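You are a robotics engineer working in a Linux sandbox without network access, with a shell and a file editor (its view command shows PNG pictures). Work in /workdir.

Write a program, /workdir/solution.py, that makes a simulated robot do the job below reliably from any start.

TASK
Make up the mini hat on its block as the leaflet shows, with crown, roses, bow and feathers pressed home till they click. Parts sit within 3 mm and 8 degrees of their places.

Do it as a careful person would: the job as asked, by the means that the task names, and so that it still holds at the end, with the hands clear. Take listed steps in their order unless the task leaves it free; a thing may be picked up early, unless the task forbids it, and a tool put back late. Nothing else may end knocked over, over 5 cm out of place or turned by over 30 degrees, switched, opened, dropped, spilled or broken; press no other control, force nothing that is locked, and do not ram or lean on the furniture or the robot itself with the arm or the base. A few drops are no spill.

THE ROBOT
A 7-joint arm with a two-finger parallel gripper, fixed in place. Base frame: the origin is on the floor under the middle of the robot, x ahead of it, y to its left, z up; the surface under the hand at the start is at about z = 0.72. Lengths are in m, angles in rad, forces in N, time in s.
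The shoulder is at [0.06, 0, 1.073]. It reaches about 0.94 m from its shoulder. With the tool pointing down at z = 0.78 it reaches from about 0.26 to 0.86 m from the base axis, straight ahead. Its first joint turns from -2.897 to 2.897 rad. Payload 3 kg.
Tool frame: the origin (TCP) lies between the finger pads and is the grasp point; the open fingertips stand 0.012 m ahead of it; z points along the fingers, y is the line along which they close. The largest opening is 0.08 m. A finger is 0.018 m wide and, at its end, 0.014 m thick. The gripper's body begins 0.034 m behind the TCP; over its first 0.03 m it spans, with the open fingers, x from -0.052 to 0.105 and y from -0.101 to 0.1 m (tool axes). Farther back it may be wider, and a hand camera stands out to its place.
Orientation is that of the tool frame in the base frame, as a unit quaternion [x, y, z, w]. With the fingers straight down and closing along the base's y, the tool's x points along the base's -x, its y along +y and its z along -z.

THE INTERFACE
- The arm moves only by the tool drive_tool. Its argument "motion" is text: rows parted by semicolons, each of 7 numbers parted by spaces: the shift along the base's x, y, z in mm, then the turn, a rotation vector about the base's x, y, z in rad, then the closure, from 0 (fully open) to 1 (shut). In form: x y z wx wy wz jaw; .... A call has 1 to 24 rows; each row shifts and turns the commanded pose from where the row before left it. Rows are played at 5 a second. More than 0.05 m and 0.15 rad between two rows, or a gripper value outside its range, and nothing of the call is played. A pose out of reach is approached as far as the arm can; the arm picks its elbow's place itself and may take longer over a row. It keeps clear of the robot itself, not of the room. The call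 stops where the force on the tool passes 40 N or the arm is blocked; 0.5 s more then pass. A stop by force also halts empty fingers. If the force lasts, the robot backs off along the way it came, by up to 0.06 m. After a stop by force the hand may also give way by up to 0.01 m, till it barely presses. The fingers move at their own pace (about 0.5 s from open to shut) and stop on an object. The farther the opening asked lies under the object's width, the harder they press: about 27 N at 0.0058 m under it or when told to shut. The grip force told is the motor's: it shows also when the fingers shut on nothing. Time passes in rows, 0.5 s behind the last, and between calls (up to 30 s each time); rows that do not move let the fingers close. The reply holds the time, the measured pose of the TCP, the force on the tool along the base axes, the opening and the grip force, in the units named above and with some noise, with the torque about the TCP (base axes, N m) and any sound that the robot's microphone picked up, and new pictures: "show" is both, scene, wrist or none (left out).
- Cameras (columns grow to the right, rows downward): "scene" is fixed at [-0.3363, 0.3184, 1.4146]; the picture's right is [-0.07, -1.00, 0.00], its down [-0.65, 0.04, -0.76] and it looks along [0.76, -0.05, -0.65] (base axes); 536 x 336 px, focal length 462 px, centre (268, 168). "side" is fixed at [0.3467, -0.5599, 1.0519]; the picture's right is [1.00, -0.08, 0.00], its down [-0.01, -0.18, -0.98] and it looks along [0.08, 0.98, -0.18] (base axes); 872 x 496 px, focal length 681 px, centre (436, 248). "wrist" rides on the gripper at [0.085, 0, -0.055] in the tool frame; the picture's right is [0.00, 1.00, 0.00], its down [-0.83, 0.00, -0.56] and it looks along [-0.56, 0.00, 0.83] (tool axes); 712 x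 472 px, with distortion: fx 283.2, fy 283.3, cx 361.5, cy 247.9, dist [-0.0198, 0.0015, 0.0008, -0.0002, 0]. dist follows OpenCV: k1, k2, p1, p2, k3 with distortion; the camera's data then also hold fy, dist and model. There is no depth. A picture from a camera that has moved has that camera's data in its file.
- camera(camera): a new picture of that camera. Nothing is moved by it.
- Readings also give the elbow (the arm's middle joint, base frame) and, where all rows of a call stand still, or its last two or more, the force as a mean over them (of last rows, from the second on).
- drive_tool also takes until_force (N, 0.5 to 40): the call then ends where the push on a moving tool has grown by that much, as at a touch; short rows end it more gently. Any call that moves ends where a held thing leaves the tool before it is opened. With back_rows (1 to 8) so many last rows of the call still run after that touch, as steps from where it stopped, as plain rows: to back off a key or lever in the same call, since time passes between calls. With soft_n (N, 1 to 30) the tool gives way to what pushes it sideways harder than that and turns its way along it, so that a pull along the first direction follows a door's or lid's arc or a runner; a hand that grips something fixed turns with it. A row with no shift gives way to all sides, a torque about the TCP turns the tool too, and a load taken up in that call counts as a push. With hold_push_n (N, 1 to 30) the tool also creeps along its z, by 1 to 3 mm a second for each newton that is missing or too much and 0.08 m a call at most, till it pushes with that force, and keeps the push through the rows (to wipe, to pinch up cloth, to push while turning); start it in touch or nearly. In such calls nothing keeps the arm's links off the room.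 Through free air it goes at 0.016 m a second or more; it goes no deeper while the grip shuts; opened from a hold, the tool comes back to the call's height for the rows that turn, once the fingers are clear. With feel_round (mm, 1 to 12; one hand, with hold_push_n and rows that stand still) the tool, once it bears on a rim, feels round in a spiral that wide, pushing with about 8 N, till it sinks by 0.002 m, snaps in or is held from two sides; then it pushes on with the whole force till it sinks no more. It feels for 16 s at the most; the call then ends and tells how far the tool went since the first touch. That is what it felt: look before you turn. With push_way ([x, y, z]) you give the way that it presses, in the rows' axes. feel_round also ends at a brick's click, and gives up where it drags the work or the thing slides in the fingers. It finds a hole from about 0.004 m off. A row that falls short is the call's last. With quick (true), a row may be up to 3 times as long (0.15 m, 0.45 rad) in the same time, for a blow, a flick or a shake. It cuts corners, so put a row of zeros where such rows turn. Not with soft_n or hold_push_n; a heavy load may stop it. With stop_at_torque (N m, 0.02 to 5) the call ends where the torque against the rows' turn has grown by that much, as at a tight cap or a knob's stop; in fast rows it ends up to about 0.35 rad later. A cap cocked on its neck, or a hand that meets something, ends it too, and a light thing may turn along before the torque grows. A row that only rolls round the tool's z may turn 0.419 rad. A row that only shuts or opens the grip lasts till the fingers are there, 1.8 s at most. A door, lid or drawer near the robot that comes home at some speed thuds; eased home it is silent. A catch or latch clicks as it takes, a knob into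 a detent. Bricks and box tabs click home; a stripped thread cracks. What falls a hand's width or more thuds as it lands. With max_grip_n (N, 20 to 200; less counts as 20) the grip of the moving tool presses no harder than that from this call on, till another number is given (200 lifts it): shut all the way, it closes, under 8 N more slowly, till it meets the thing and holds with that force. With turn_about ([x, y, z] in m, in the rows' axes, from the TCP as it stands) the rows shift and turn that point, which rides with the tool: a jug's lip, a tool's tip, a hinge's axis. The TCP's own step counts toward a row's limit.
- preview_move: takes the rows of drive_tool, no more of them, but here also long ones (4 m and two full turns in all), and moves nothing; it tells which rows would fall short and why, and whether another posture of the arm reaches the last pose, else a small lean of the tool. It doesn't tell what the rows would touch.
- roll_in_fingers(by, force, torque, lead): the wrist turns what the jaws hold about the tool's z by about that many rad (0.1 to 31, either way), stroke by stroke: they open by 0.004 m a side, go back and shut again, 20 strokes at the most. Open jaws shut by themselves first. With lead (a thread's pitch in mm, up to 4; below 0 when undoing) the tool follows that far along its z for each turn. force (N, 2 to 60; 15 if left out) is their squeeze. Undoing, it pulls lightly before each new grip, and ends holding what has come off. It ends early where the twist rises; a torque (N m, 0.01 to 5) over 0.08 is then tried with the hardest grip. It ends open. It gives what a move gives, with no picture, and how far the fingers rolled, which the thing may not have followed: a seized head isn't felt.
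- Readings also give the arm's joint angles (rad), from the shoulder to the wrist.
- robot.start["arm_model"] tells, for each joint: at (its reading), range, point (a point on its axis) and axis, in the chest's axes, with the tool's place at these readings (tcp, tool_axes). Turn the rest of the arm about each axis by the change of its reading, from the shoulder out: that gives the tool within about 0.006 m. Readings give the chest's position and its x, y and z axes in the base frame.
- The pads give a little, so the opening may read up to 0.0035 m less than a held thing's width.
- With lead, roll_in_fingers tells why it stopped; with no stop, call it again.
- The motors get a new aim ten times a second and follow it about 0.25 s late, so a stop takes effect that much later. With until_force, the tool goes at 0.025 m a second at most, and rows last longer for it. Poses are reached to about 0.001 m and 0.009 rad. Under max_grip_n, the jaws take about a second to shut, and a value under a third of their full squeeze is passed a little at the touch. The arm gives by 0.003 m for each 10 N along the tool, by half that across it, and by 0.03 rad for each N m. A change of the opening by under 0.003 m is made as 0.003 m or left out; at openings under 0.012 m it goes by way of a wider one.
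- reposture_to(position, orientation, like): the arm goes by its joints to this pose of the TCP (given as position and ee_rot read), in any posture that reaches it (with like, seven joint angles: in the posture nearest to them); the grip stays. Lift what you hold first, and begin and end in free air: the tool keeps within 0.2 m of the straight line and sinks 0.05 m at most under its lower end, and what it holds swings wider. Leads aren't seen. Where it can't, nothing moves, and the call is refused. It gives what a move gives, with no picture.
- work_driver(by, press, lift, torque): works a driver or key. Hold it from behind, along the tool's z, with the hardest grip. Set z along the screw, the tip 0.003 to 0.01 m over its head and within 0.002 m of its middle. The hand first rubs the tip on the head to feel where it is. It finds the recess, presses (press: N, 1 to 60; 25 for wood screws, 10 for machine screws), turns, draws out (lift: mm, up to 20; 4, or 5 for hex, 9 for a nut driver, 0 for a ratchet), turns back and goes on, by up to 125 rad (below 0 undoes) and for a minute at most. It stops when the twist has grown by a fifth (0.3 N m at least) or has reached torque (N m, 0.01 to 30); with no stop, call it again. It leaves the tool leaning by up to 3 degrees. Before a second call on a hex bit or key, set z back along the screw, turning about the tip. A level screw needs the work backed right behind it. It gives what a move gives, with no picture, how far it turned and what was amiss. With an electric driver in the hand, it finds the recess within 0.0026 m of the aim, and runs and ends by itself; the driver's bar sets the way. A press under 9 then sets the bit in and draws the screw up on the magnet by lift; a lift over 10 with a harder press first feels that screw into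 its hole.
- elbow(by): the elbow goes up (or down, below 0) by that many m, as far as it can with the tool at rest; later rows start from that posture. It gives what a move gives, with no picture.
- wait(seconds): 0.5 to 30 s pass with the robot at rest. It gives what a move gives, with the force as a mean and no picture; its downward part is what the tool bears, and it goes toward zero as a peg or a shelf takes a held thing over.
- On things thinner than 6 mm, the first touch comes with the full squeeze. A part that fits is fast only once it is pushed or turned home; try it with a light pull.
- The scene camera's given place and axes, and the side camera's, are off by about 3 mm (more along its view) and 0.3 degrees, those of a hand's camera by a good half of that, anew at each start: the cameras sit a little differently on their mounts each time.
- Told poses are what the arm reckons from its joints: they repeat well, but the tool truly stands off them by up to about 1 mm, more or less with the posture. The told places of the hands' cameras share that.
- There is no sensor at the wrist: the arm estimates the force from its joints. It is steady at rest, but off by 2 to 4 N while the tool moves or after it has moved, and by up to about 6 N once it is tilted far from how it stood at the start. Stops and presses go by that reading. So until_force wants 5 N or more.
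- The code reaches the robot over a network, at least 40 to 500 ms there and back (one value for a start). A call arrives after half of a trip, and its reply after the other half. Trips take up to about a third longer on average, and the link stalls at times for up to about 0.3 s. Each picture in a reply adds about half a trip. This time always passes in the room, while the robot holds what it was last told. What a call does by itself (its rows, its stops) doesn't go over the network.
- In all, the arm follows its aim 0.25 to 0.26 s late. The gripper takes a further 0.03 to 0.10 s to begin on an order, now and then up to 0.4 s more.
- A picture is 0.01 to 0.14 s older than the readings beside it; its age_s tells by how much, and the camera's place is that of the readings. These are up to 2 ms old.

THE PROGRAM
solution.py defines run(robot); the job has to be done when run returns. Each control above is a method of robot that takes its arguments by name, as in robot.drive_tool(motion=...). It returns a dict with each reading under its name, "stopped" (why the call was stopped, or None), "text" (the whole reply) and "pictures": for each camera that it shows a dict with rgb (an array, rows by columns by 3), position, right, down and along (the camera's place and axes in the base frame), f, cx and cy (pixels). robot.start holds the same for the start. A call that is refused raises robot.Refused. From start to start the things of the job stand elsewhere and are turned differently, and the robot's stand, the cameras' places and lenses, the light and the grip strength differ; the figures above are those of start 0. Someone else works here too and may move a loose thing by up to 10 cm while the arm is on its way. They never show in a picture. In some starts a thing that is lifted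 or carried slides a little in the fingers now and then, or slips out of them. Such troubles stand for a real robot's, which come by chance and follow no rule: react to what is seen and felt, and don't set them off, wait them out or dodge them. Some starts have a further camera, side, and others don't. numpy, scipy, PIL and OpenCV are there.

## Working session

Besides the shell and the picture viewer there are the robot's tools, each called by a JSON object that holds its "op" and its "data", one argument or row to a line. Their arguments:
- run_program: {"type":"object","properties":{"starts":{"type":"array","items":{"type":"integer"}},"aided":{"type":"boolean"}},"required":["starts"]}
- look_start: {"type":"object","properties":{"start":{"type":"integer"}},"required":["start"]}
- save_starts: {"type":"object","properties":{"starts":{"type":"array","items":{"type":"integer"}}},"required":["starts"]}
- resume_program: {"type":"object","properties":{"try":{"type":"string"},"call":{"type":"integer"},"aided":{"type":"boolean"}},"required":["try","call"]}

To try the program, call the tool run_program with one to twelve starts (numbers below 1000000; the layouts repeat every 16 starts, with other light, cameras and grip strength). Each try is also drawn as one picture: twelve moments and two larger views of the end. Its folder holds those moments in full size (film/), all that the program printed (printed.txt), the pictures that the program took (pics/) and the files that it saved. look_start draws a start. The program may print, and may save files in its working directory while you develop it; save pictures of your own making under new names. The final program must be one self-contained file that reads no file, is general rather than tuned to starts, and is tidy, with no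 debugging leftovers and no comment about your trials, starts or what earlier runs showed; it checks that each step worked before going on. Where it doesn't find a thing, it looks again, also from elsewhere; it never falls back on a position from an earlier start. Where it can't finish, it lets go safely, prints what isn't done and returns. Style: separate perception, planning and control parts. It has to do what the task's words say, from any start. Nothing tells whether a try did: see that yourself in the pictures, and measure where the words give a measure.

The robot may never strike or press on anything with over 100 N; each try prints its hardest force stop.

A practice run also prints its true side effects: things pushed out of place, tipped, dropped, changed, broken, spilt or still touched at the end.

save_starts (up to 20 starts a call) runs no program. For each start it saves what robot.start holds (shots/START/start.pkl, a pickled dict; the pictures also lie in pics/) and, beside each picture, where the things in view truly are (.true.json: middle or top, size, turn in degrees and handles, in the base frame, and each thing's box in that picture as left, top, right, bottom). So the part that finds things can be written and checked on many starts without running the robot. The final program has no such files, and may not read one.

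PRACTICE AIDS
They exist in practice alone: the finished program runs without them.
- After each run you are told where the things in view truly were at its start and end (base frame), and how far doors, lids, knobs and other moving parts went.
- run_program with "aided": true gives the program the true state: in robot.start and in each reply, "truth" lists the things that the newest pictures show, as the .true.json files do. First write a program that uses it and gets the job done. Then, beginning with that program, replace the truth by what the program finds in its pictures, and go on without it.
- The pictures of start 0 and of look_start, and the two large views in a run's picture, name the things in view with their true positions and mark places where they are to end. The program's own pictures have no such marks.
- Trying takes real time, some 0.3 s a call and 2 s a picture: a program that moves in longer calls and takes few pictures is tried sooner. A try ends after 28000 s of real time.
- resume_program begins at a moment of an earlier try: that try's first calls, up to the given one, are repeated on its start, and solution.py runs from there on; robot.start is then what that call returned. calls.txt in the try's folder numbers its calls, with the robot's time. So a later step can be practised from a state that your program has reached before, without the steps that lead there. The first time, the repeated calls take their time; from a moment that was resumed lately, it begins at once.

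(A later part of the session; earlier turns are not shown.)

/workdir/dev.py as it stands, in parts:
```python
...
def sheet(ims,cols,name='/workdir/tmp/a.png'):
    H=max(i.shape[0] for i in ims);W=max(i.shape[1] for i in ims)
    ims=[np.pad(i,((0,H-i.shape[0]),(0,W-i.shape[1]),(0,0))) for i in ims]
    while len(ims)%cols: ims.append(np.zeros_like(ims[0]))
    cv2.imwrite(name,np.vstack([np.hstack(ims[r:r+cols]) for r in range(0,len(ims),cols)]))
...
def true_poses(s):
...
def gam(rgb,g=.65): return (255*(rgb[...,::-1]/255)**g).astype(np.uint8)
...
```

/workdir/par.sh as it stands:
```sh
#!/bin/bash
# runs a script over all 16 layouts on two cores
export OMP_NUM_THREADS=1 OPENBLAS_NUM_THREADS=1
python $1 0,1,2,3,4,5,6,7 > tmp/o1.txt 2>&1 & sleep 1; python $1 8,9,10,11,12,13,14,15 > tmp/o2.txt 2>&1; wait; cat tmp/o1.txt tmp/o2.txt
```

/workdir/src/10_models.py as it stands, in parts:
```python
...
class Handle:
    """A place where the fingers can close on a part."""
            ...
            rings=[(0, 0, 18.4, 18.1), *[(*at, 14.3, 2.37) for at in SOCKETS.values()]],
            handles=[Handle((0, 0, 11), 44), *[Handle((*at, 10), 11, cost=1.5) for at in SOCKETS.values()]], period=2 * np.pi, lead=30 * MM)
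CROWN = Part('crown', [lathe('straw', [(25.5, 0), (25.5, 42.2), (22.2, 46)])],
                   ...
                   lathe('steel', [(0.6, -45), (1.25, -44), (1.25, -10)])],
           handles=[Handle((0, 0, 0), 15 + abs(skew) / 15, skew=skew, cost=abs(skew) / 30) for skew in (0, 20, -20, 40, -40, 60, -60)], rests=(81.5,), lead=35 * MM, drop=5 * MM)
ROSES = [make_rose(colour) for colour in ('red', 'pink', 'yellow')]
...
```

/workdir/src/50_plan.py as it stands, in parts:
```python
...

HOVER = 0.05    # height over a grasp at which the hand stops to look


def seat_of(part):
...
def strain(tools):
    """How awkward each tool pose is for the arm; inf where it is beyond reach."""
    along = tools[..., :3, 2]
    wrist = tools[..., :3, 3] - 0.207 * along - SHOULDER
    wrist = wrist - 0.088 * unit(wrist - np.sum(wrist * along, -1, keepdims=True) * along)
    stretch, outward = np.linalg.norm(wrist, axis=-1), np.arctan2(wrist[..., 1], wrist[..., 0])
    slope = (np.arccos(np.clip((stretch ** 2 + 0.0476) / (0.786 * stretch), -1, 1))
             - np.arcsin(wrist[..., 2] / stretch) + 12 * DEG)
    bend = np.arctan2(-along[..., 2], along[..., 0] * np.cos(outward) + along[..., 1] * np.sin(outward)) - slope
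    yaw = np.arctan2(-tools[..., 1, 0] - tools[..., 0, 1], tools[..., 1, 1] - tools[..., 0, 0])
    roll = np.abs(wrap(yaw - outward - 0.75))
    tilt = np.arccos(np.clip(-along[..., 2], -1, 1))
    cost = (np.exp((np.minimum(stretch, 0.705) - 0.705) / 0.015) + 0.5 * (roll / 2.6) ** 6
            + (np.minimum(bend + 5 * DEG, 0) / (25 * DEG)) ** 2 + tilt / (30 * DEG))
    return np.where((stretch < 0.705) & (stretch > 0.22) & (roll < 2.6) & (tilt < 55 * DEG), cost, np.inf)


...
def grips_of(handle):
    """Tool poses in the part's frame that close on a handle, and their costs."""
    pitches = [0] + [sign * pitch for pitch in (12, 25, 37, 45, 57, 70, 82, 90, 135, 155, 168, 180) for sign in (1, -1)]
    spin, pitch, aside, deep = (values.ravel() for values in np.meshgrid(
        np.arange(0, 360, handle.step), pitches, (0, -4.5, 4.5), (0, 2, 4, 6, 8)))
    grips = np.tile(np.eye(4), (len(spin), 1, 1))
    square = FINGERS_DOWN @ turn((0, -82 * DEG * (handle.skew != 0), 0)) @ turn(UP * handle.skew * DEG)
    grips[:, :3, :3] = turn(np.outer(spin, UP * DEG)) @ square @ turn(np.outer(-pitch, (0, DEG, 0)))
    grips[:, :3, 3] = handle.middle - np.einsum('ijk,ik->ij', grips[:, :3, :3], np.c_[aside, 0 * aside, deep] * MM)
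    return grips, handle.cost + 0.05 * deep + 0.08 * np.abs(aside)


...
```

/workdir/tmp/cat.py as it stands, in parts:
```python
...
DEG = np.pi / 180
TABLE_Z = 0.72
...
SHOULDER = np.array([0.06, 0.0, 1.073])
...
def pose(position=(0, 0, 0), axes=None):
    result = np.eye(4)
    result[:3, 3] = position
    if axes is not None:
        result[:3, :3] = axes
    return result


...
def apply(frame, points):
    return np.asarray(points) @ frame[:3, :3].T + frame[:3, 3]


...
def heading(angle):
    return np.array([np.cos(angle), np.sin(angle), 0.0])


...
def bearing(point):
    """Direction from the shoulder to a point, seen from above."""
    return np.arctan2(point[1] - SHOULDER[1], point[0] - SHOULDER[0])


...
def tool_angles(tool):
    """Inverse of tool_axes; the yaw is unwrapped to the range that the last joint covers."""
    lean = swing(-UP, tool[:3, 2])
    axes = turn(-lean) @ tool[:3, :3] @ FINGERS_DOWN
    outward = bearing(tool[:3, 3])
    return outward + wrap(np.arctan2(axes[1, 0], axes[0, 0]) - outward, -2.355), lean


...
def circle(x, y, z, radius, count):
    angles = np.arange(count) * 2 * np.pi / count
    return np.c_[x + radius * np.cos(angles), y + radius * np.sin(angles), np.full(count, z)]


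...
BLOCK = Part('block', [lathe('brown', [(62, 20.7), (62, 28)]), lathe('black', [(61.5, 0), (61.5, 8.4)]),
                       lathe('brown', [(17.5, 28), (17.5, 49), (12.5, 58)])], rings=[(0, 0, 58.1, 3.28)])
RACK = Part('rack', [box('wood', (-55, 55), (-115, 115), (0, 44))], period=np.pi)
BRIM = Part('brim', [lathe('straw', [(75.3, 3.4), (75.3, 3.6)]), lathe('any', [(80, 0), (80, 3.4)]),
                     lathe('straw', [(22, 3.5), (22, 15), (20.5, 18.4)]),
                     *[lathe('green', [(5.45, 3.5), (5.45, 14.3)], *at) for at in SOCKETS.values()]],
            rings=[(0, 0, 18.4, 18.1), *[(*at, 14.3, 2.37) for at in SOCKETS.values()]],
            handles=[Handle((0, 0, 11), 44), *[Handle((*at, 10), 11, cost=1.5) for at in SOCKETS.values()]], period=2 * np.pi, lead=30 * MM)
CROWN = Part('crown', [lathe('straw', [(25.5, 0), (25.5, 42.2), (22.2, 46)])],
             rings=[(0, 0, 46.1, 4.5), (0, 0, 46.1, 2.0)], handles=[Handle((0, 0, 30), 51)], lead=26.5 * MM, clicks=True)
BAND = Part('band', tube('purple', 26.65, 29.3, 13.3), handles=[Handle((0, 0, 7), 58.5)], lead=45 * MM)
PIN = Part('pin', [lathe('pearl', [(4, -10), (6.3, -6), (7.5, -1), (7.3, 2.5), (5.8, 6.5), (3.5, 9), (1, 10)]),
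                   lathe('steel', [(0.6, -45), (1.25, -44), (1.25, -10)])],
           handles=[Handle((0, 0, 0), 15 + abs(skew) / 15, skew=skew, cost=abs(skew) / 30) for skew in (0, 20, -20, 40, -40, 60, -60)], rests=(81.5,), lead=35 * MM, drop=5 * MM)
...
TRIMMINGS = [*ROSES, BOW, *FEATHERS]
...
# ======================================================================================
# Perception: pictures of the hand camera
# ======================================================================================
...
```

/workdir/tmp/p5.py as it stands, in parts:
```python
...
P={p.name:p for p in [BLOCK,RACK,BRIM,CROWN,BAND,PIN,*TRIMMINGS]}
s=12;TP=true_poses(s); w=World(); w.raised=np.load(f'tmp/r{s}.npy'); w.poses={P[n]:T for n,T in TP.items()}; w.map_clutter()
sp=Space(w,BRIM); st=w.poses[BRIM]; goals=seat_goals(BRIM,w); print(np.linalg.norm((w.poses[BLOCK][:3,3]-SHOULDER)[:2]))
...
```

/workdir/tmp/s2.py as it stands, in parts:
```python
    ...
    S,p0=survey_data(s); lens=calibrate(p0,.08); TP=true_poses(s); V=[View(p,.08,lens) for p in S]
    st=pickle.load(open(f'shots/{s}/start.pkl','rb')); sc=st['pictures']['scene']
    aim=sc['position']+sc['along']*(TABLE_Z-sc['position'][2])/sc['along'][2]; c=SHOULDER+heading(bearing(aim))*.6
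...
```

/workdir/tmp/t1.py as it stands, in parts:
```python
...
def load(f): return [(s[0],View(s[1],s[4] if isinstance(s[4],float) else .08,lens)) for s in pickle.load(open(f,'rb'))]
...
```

```bash
cd /workdir && grep -v "^ t" runs/019_start0/log.txt | cut -c1-200; tail -3 runs/019_start0/log.txt | cut -c1-300
```

```text
0 0 0.7977 0.7226
10 0 0.8289 0.7229
18 0 0.8494 0.7217
28 0 0.8689 0.7214
20 40 0.8406 0.7224
ERR 0.78 0.6954 [-0.60897485 -0.09600066 -0.1       ] [-0.19495529 -0.03793099 -0.05936398]
ERR 0.8 0.7151 [-0.54766651  0.09897368 -0.4       ] [-0.19495529 -0.03793099 -0.05936398]
no 0.81
ERR 0.81 0.725 [-5.36701234 -0.95353915 -0.7       ] [-0.04681399 -0.1034924  -0.05711915]
no 0.82
ERR 0.82 0.7348 [-15.18635817  -3.40605198  -0.7       ] [-0.0881038   0.00335789 -0.05738186]
no 0.82
 t 8.6 p [0.8418, 0.1895, 0.9893] F [0.8, 1.3, 1.1] T [-0.17, 0.11, 0.14] gap 0.08 0.1 q [0.223, 1.138, 0.051, 0.485, -0.049, 1.484, -0.489]  {'out of reach, approached as far as the arm can': 'row 1 (row 1: the arm is stretched; short by 0.01 m and 0.0 rad)'}
ERR 0.82 0.7348 [-15.18635817  -3.40605198  -0.7       ] [-0.0881038   0.00335789 -0.05738186]
```

```bash
cd /workdir && python - <<'E'
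p='src/50_plan.py'; s=open(p).read()
s=s.replace("np.exp((np.minimum(stretch, 0.705) - 0.705) / 0.015)","2 * np.exp((np.minimum(stretch, REACH) - REACH) / 0.015)").replace("(stretch < 0.705)","(stretch < REACH)")
s=s.replace("HOVER = 0.05    # height over a grasp at which the hand stops to look\n","HOVER = 0.05    # height over a grasp at which the hand stops to look\nREACH = 0.718   # from the shoulder to the wrist\n")
s=s.replace("(12, 25, 37, 45, 57, 70, 82, 90, 135, 155, 168, 180)","(6, 12, 18, 25, 31, 37, 45, 57, 70, 76, 82, 90, 135, 155, 168, 180)")
open(p,'w').write(s)
p='src/10_models.py'; s=open(p).read()
s=s.replace("Handle((*at, 10), 11, cost=1.5)","Handle((*at, 11.5), 11, cost=1.5)")
s=s.replace("15 + abs(skew) / 15, skew=skew","15 + abs(skew) / 15, 6, skew=skew")
open(p,'w').write(s)
E
./par.sh tmp/p3.py
```

```text
 0  1.0   1.0   1.0   1.0   1.0   1.0   1.0   1.0   1.0   1.0   [pin c6.5 r0.61 y190 t37 > r0.38 y-61 t45 ] 6s
 1  1.0   1.0   0.9   0.9   0.9   0.9   0.9   0.9   0.9   0.9   NO pin 5s
 2  0.9   0.9   0.9   0.9   0.9   0.9   0.9   0.9   0.9   0.9   NO pin 5s
 3  1.3   1.3   1.4   1.4   1.4   1.4   1.4   1.4   1.4   2.2s  NO pin 5s
 4  3.1s  3.1s  3.1s  3.1s  2.9s  2.9s  2.9s  1.5   1.5   1.5   NO pin 8s
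 5  0.9   1.2   1.7   1.7   1.7   1.7   1.7   2.5s  2.5s  3.2s  NO pin 7s
 6  2.7s  2.7s  2.7s  2.7s  2.7s  2.7s  2.7s  2.7s  2.7s  2.7s  NO pin 10s
 7  2.3s  3.6s  3.8s  3.8s  3.9s  4.0s  4.9s  4.9s  4.9s  4.9s  NO band NO pin 16s
 8  2.0   2.0   2.0   2.0   2.0   2.0   1.4   1.4   1.4   1.4   NO pin 7s
 9  --    --    --    --    --    --    --    --    --    --    NO pin 4s
10  --    --    5.9s  5.9s  5.9s  5.9s  5.9s  5.9s  5.9s  5.9s  NO pin 8s
11  --    --    --    --    --    --    --    --    3.4s  3.4s  NO pin 11s
12  3.4s  3.4s  3.4s  3.4s  3.4s  3.4s  3.4s  3.4s  3.4s  3.4s  [brim c4.3 r0.82 y-2 t12 > r0.57 y16 t12 [-21.98 -47.13  11.5 ]] NO pin 10s
13  --    --    --    --    --    --    --    --    --    5.4s  NO pin 11s
14  --    --    --    --    --    --    --    --    --    4.2s  NO pin 11s
15  3.5s  3.5s  3.5s  3.5s  3.5s  3.5s  3.5s  3.5s  3.8s  3.8s  NO pin 11s
```

```bash
cd /workdir && cat src/t_phys1.py | cut -c1-260; grep -h "grip" runs/0{04,05,06,07,08,09}_start6/log.txt 2>/dev/null | sed 's/.*gap/gap/' | cut -c1-24 | tr '\n' ' '; python - <<'E'
from dev import *
ims=[]
for s in (0,3,5,9,10,13):
    st=pickle.load(open(f'shots/{s}/start.pkl','rb')); im=gam(st['pictures']['scene']['rgb']).copy(); cv2.putText(im,str(s),(3,20),0,.7,(0,0,255),2); ims.append(im)
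sheet(ims,3)
E
```

```text
def run(robot):
    d=Dev(robot)
    B=np.array([.457,-.017,.72])
    d.grip(.06)
    y0=140*DEG
    T=pose([.4836,.3386,.737],tool_axes(y0)); d.over(T); d.go(T,.02,'at',hold=1); d.grip(0); d.by([0,0,.1],.02); d.pic('brim_held')
    T=pose([B[0],B[1],.737+.075],tool_axes(y0-150*DEG)); d.over(T,.86); d.go(T,.02,hold=1); d.pic('brim_hover')
    d.by([0,0,-.03],.005,'down',until_force=8); d.pic('brim_mid')
    d.by([0,0,-.025],.003,'down',until_force=8); d.pic('brim_on'); d.truth('brim','hat block')
    d.grip(.06); d.by([0,0,.1],.03); d.pic('brim_done'); d.truth('brim','hat block')
    d.grip(.07)
    T=pose([.629,.115,.752],tool_axes(0)); d.over(T,.87); d.go(T,.02,'at',hold=1); d.grip(0); d.by([0,0,.1],.02); d.pic('crown_held'); d.truth('crown')
    T=pose([B[0],B[1],.752+.065],tool_axes(0)); d.over(T,.87); d.go(T,.02,hold=1); d.pic('crown_hover')
    for i in range(6):
        r=d.by([0,0,-.04],.003,'down',until_force=8); d.pic('crown_down'); d.truth('crown')
        if abs(r['ft_force'][2])>20 or r['position'][2]<.778: break
    d.say(r['text'].split('truth')[0][:1500])
    d.grip(.07); d.by([0,0,.1],.03); d.pic('crown_done'); d.truth('crown','brim')
gap 0.06 0.2  {'mean for gap 0.0428 29.2  {'mean  gap 0.0598 0.1  {'mean f gap 0.0697 0.0  {'mean f gap 0.0504 29.8  {'mean  gap 0.0704 0.1  {'mean f 
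```

View /workdir/tmp/a.png

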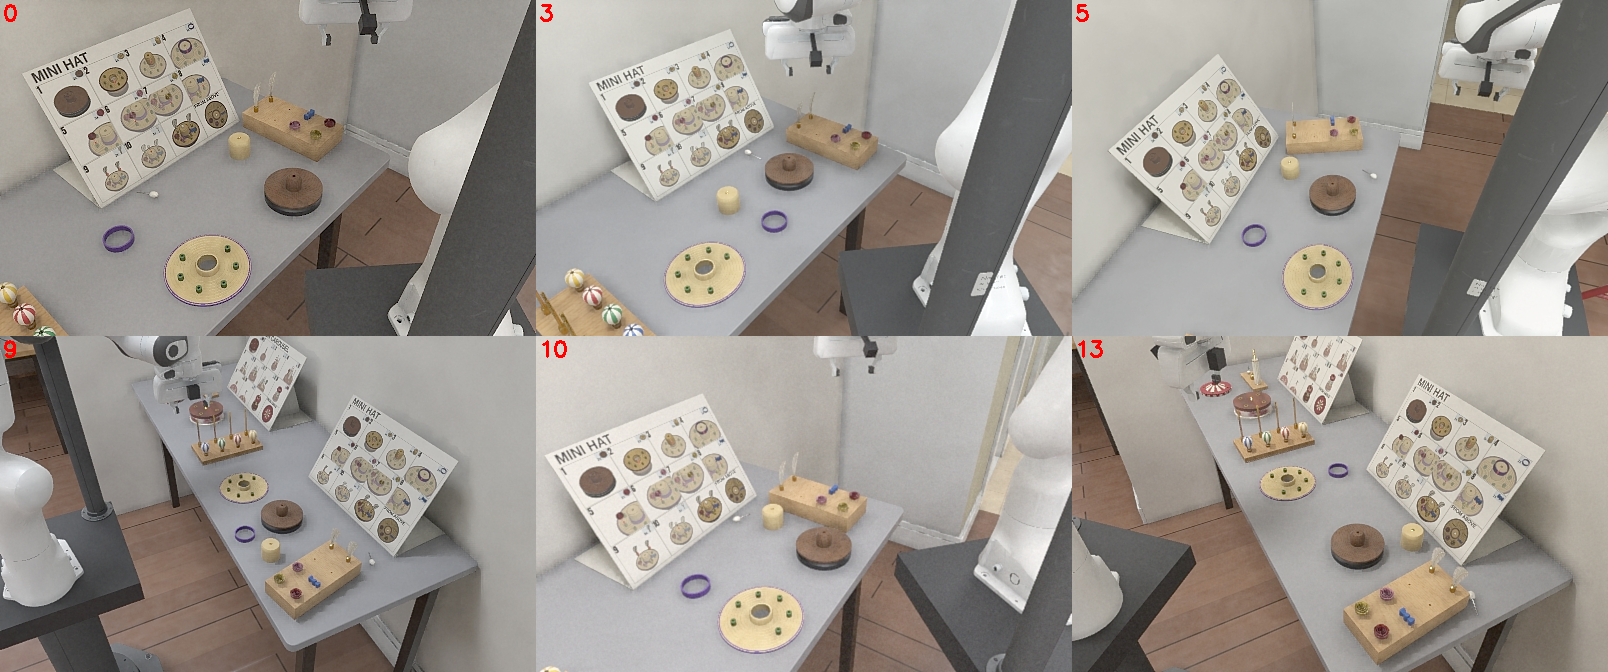

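```bash
cd /workdir && python - <<'E'
from dev import *
P={p.name:p for p in [BLOCK,RACK,BRIM,CROWN,BAND,PIN,*TRIMMINGS]}
ims=[]
for s in range(16):
    st=pickle.load(open(f'shots/{s}/start.pkl','rb')); sc=st['pictures']['scene']
    aim=sc['position']+sc['along']*(TABLE_Z-sc['position'][2])/sc['along'][2]; b=bearing(aim)
    R=np.load(f'tmp/r{s}.npy'); TP=true_poses(s)
    im=np.zeros((300,400,3),np.uint8); M=np.array([heading(b-np.pi/2)[:2],-heading(b)[:2]])
    px=lambda p:((p[...,:2]-SHOULDER[:2])@M.T*240+(200,280)).astype(int)
    R=R[np.argsort(R[:,2])]; col=cv2.applyColorMap(np.uint8(np.clip((R[:,2]-.72)/.3*255,0,255))[None],cv2.COLORMAP_JET)[0]
    q=px(R); ok=(q[:,0]>=0)&(q[:,0]<400)&(q[:,1]>=0)&(q[:,1]<300); im[q[ok,1],q[ok,0]]=col[ok]
    for n,T in TP.items():
        for pc in P[n].pieces[:1]: cv2.polylines(im,[cv2.convexHull(px(apply(T,pc.corners)).astype(np.int32))],True,(255,255,255))
    for a in np.linspace(-39,39,7): cv2.circle(im,tuple(map(int,px(SHOULDER+heading(b+a*DEG)*.52))),3,(0,0,255),-1)
    cv2.circle(im,tuple(map(int,px(np.array(st['position'])))),4,(255,0,255),-1)
    cv2.putText(im,str(s),(3,290),0,.6,(0,0,255),2); im[0]=im[:,0]=128; ims.append(im)
sheet(ims,4)
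E
```

```text
(no output)
```

View /workdir/tmp/a.png

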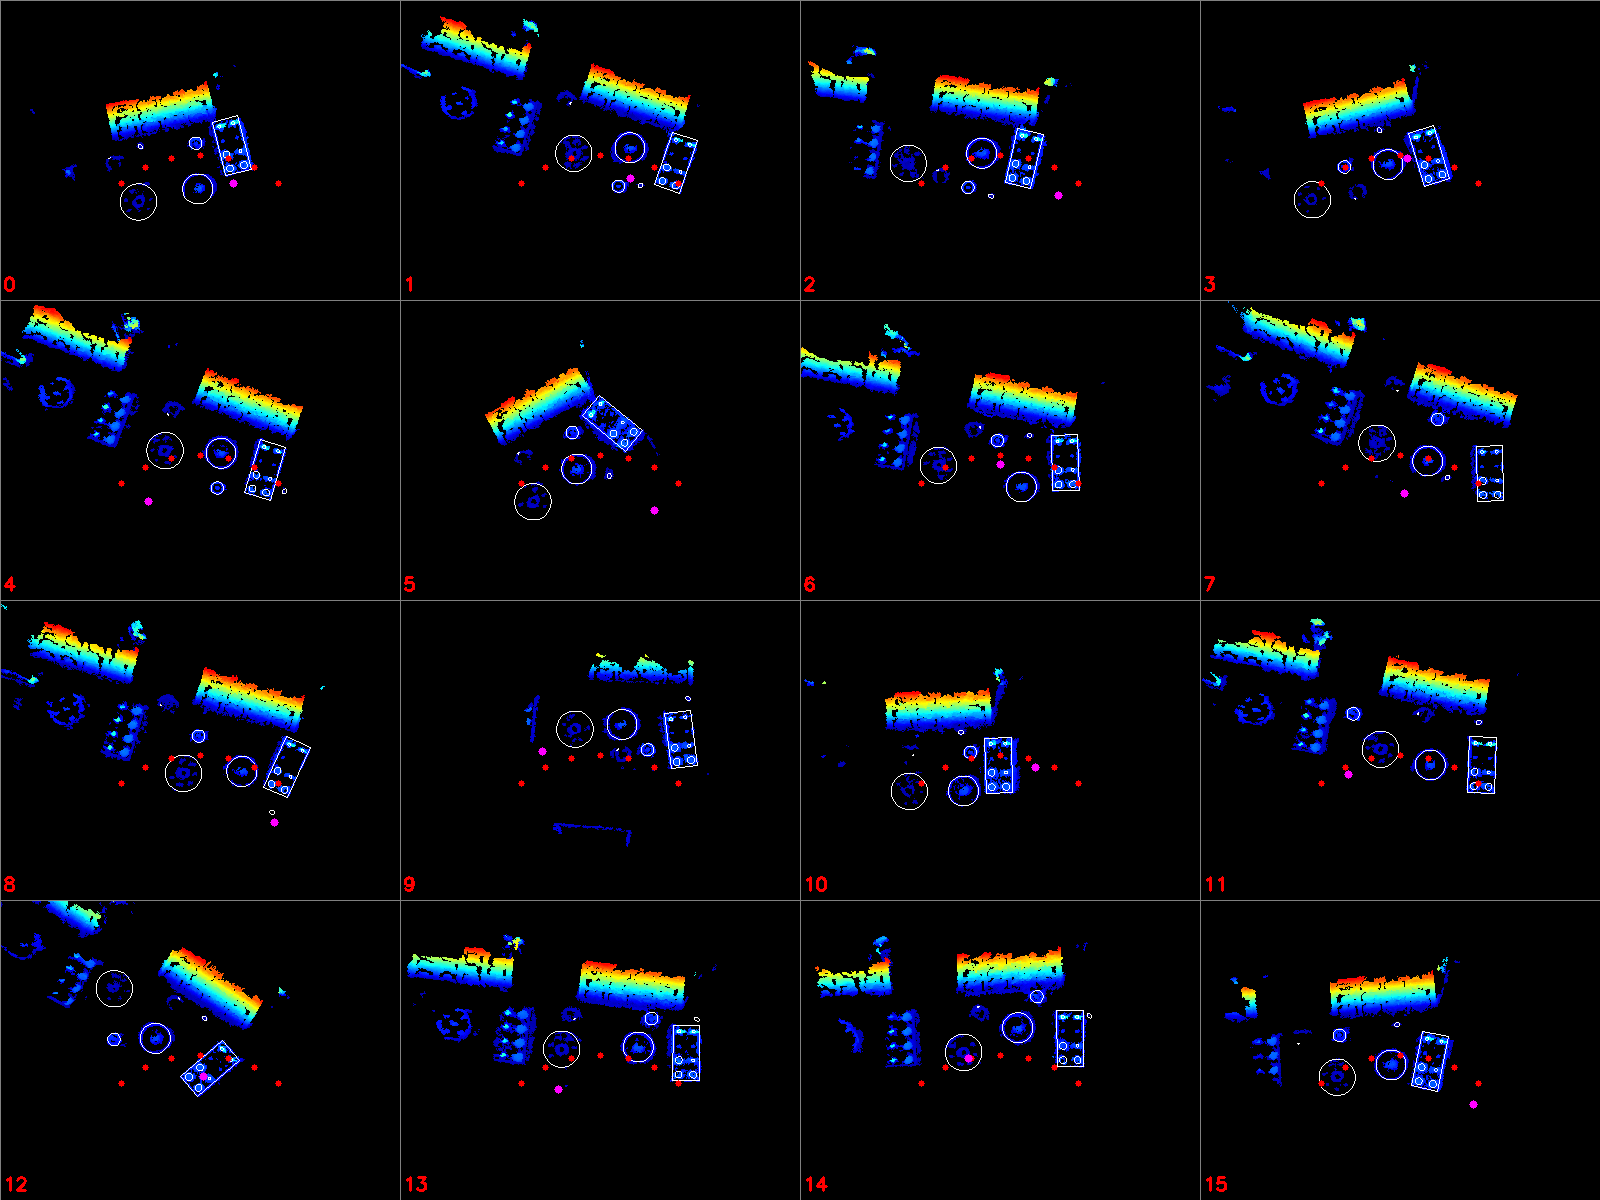

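```bash
cd /workdir && cut -c1-190 runs/01[56]_start9/log.txt; python - <<'E'
from dev import *
for s in range(16):
    st=pickle.load(open(f'shots/{s}/start.pkl','rb')); T=pose(st['position'],Rotation.from_quat(st['ee_rot']).as_matrix()); y,l=tool_angles(T)
    print(s,st['position'],round((y-bearing(T[:3,3]))/DEG),st['joint angles'],st['chest position'],st['finger_gap'])
E
```

```text
 t 1.1 p [-0.23, 0.51, 1.0596] F [-0.5, 0.5, -0.5] T [-0.11, 0.04, 0.0] gap 0.08 0.1 q [2.255, 0.127, -0.175, 1.939, 0.024, 1.075, 2.072]  
 t 3.2 p [-0.2262, 0.4743, 1.0597] F [0.1, 2.7, -1.3] T [-0.3, 0.15, -0.06] gap 0.08 0.1 q [2.231, 0.028, -0.119, 2.066, 0.005, 1.044, 1.593]  {'out of reach, approached as far as the arm ca
 t 5.6 p [-0.1407, 0.5262, 1.0602] F [-1.0, -0.2, -0.7] T [0.01, -0.12, 0.02] gap 0.08 0.1 q [2.112, 0.056, -0.18, 2.032, 0.012, 1.052, 1.628]  
 t 8.0 p [-0.0454, 0.5582, 1.0602] F [-0.6, 0.3, 0.0] T [-0.09, -0.02, 0.0] gap 0.08 0.0 q [1.99, 0.072, -0.237, 2.012, 0.019, 1.058, 1.667]  
 t 10.4 p [0.0548, 0.5675, 1.0599] F [0.5, 1.2, -0.4] T [-0.18, 0.05, 0.01] gap 0.08 0.0 q [1.869, 0.072, -0.295, 2.014, 0.024, 1.058, 1.71]  
 t 12.8 p [0.1543, 0.5538, 1.0602] F [-0.7, 0.3, -0.3] T [-0.08, -0.06, -0.06] gap 0.08 0.0 q [1.751, 0.054, -0.354, 2.035, 0.023, 1.052, 1.759]  
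 t 15.2 p [0.2479, 0.5195, 1.0599] F [-1.0, 1.2, 0.6] T [-0.23, -0.17, -0.01] gap 0.08 0.0 q [1.635, 0.026, -0.415, 2.07, 0.012, 1.045, 1.81]  
 t 18.0 p [0.2794, 0.5823, 1.0602] F [0.5, -1.3, -1.9] T [0.1, -0.12, 0.09] gap 0.08 0.0 q [1.613, 0.059, -0.403, 2.208, -0.072, 0.396, 1.876]  
 t 20.6 p [0.1699, 0.6225, 1.0602] F [2.9, 1.6, 1.8] T [-0.26, 0.2, 0.09] gap 0.08 0.1 q [1.669, 0.086, -0.274, 2.173, -0.033, 0.401, 1.808]  
 t 23.0 p [0.0549, 0.637, 1.0598] F [1.3, 3.7, -0.1] T [-0.33, -0.03, 0.0] gap 0.08 0.1 q [1.857, 0.099, -0.279, 2.157, 0.031, 0.403, 1.709]  
 t 25.4 p [-0.0603, 0.626, 1.0598] F [2.8, 0.9, -0.4] T [-0.1, 0.28, 0.11] gap 0.08 0.0 q [1.909, 0.098, -0.148, 2.155, 0.051, 0.403, 1.651]  
 t 27.8 p [-0.1704, 0.5891, 1.0604] F [1.4, 0.7, 0.5] T [-0.11, 0.21, 0.1] gap 0.08 0.0 q [1.965, 0.082, -0.023, 2.173, 0.066, 0.4, 1.597]  
 t 30.2 p [-0.27, 0.5294, 1.0597] F [1.6, 1.3, -0.3] T [-0.14, 0.11, 0.23] gap 0.08 0.0 q [2.025, 0.059, 0.103, 2.203, 0.093, 0.394, 1.534]  
0 [0.4748, 0.1004, 1.0321] -14 [0.222, -0.316, 0.016, 2.519, 0.005, 0.941, 0.232] [-0.0, -0.0, 1.073] 0.08
1 [0.368, 0.3159, 1.0329] -46 [0.789, -0.272, 0.009, 2.473, 0.003, 0.941, 0.796] [0.0002, -0.0, 1.0731] 0.08
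2 [0.4673, 0.1351, 0.9969] -18 [0.67, -0.271, -0.349, 2.557, -0.126, 0.84, 0.415] [-0.0001, -0.0001, 1.073] 0.08
3 [0.5089, 0.234, 0.9814] -27 [0.452, -0.007, 0.03, 2.327, -0.002, 0.819, 0.478] [0.0, 0.0002, 1.073] 0.08
4 [0.0044, 0.385, 0.9757] -98 [1.049, -0.428, 0.689, 2.69, 0.37, 0.824, 1.438] [0.0001, -0.0, 1.073] 0.08
5 [0.398, 0.1479, 0.98] -24 [0.408, -0.414, 0.003, 2.756, 0.002, 0.801, 0.41] [0.0, 0.0, 1.073] 0.0801
6 [0.5338, 0.0868, 0.9781] -10 [0.171, -0.068, 0.01, 2.41, 0.002, 0.798, 0.182] [-0.0001, 0.0, 1.073] 0.08
7 [0.2328, 0.3185, 1.037] -61 [1.054, -0.541, 0.019, 2.693, 0.01, 0.988, 1.063] [-0.0, 0.0, 1.0731] 0.08
8 [0.4462, 0.0618, 1.0465] -9 [0.143, -0.452, 0.016, 2.599, 0.009, 0.995, 0.152] [-0.0001, -0.0001, 1.073] 0.08
9 [-0.2304, 0.5104, 0.9776] -120 [2.274, 0.223, -0.194, 2.035, 0.056, 0.887, 2.051] [-0.0001, -0.0001, 1.0728] 0.08
10 [0.5052, 0.2104, 1.0468] -25 [0.438, -0.136, 0.002, 2.292, 0.0, 0.986, 0.44] [0.0, 0.0001, 1.0731] 0.0801
11 [0.1246, 0.4847, 1.0232] -82 [1.321, -0.119, 0.117, 2.337, 0.017, 0.922, 1.426] [0.0001, -0.0002, 1.0731] 0.0799
12 [0.4362, 0.2113, 0.9985] -29 [0.503, -0.248, 0.009, 2.546, 0.0, 0.845, 0.51] [0.0001, -0.0001, 1.0731] 0.0802
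13 [0.1596, 0.4046, 1.0478] -76 [1.302, -0.37, 0.026, 2.524, 0.012, 0.988, 1.319] [-0.0002, -0.0, 1.0729] 0.0799
14 [0.3502, 0.4363, 1.0637] -56 [0.977, -0.061, 0.005, 2.162, 0.0, 1.04, 0.984] [0.0001, 0.0001, 1.0731] 0.08
15 [0.5007, -0.0148, 1.0279] 2 [-0.005, -0.267, -0.028, 2.48, -0.009, 0.927, -0.024] [0.0, -0.0001, 1.073] 0.0802
```

```bash
cd /workdir && ls runs/019_start0 runs/019_start0/film | head -40; head -c 600 runs/019_start0/calls.txt; grep -h -o "'heard': '[^']*'" runs/*/log.txt | sort | uniq -c; grep -h "out of reach" runs/01[56]_start9/log.txt | sed 's/.*can//' ; python - <<'E'
import json,glob
print(json.load(open(glob.glob('/workdir/shots/0/pics/*scene*.true.json')[0]))['things'][:3])
E
```

```text
runs/019_start0:
calls.txt
film
film.png
log.txt
pics
printed.txt
solution.py

runs/019_start0/film:
00_0s.png
01_0s.png
02_0s.png
03_5s.png
04_5s.png
05_5s.png
06_5s.png
07_5s.png
08_5s.png
09_9s.png
10_9s.png
11_9s.png
1 0.1 s preview_move
2 0.1 s preview_move
3 0.2 s preview_move
4 0.3 s preview_move
5 0.3 s preview_move
6 0.4 s preview_move
7 0.5 s preview_move
8 0.5 s preview_move
9 0.6 s preview_move
10 0.7 s preview_move
11 0.7 s preview_move
12 0.8 s preview_move
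13 0.9 s preview_move
14 0.9 s preview_move
15 1.0 s preview_move
16 1.1 s preview_move
17 1.1 s preview_move
18 1.2 s preview_move
19 1.2 s preview_move
20 1.3 s preview_move
21 1.4 s preview_move
22 1.4 s preview_move
23 1.5 s preview_move
24 1.6 s preview_move
25 1.6 s preview_move
26 1.7 s preview_move
27 1.8 s preview_move
28 1.8 s previe      7 'heard': 'snap'
': "row 5 (row 5: the arm would meet the robot's body; short by 0.005 m and 0.07 rad)"}
[{'name': 'hat block', 'centre': [0.374, 0.213, 0.749], 'size': [0.124, 0.124, 0.058], 'yaw': -43.0, 'tilt': 0, 'foot_top_z': [0.72, 0.778], 'box': [264, 168, 323, 217]}, {'name': 'straw hat brim', 'centre': [0.195, 0.391, 0.729], 'size': [0.16, 0.16, 0.018], 'yaw': -80.0, 'tilt': 0, 'foot_top_z': [0.72, 0.738], 'box': [163, 234, 252, 307]}, {'name': 'hat band', 'centre': [0.275, 0.565, 0.726], 'size': [0.058, 0.058, 0.013], 'yaw': 63.0, 'tilt': 0, 'foot_top_z': [0.72, 0.733], 'box': [102, 225, 135, 253]}]
```

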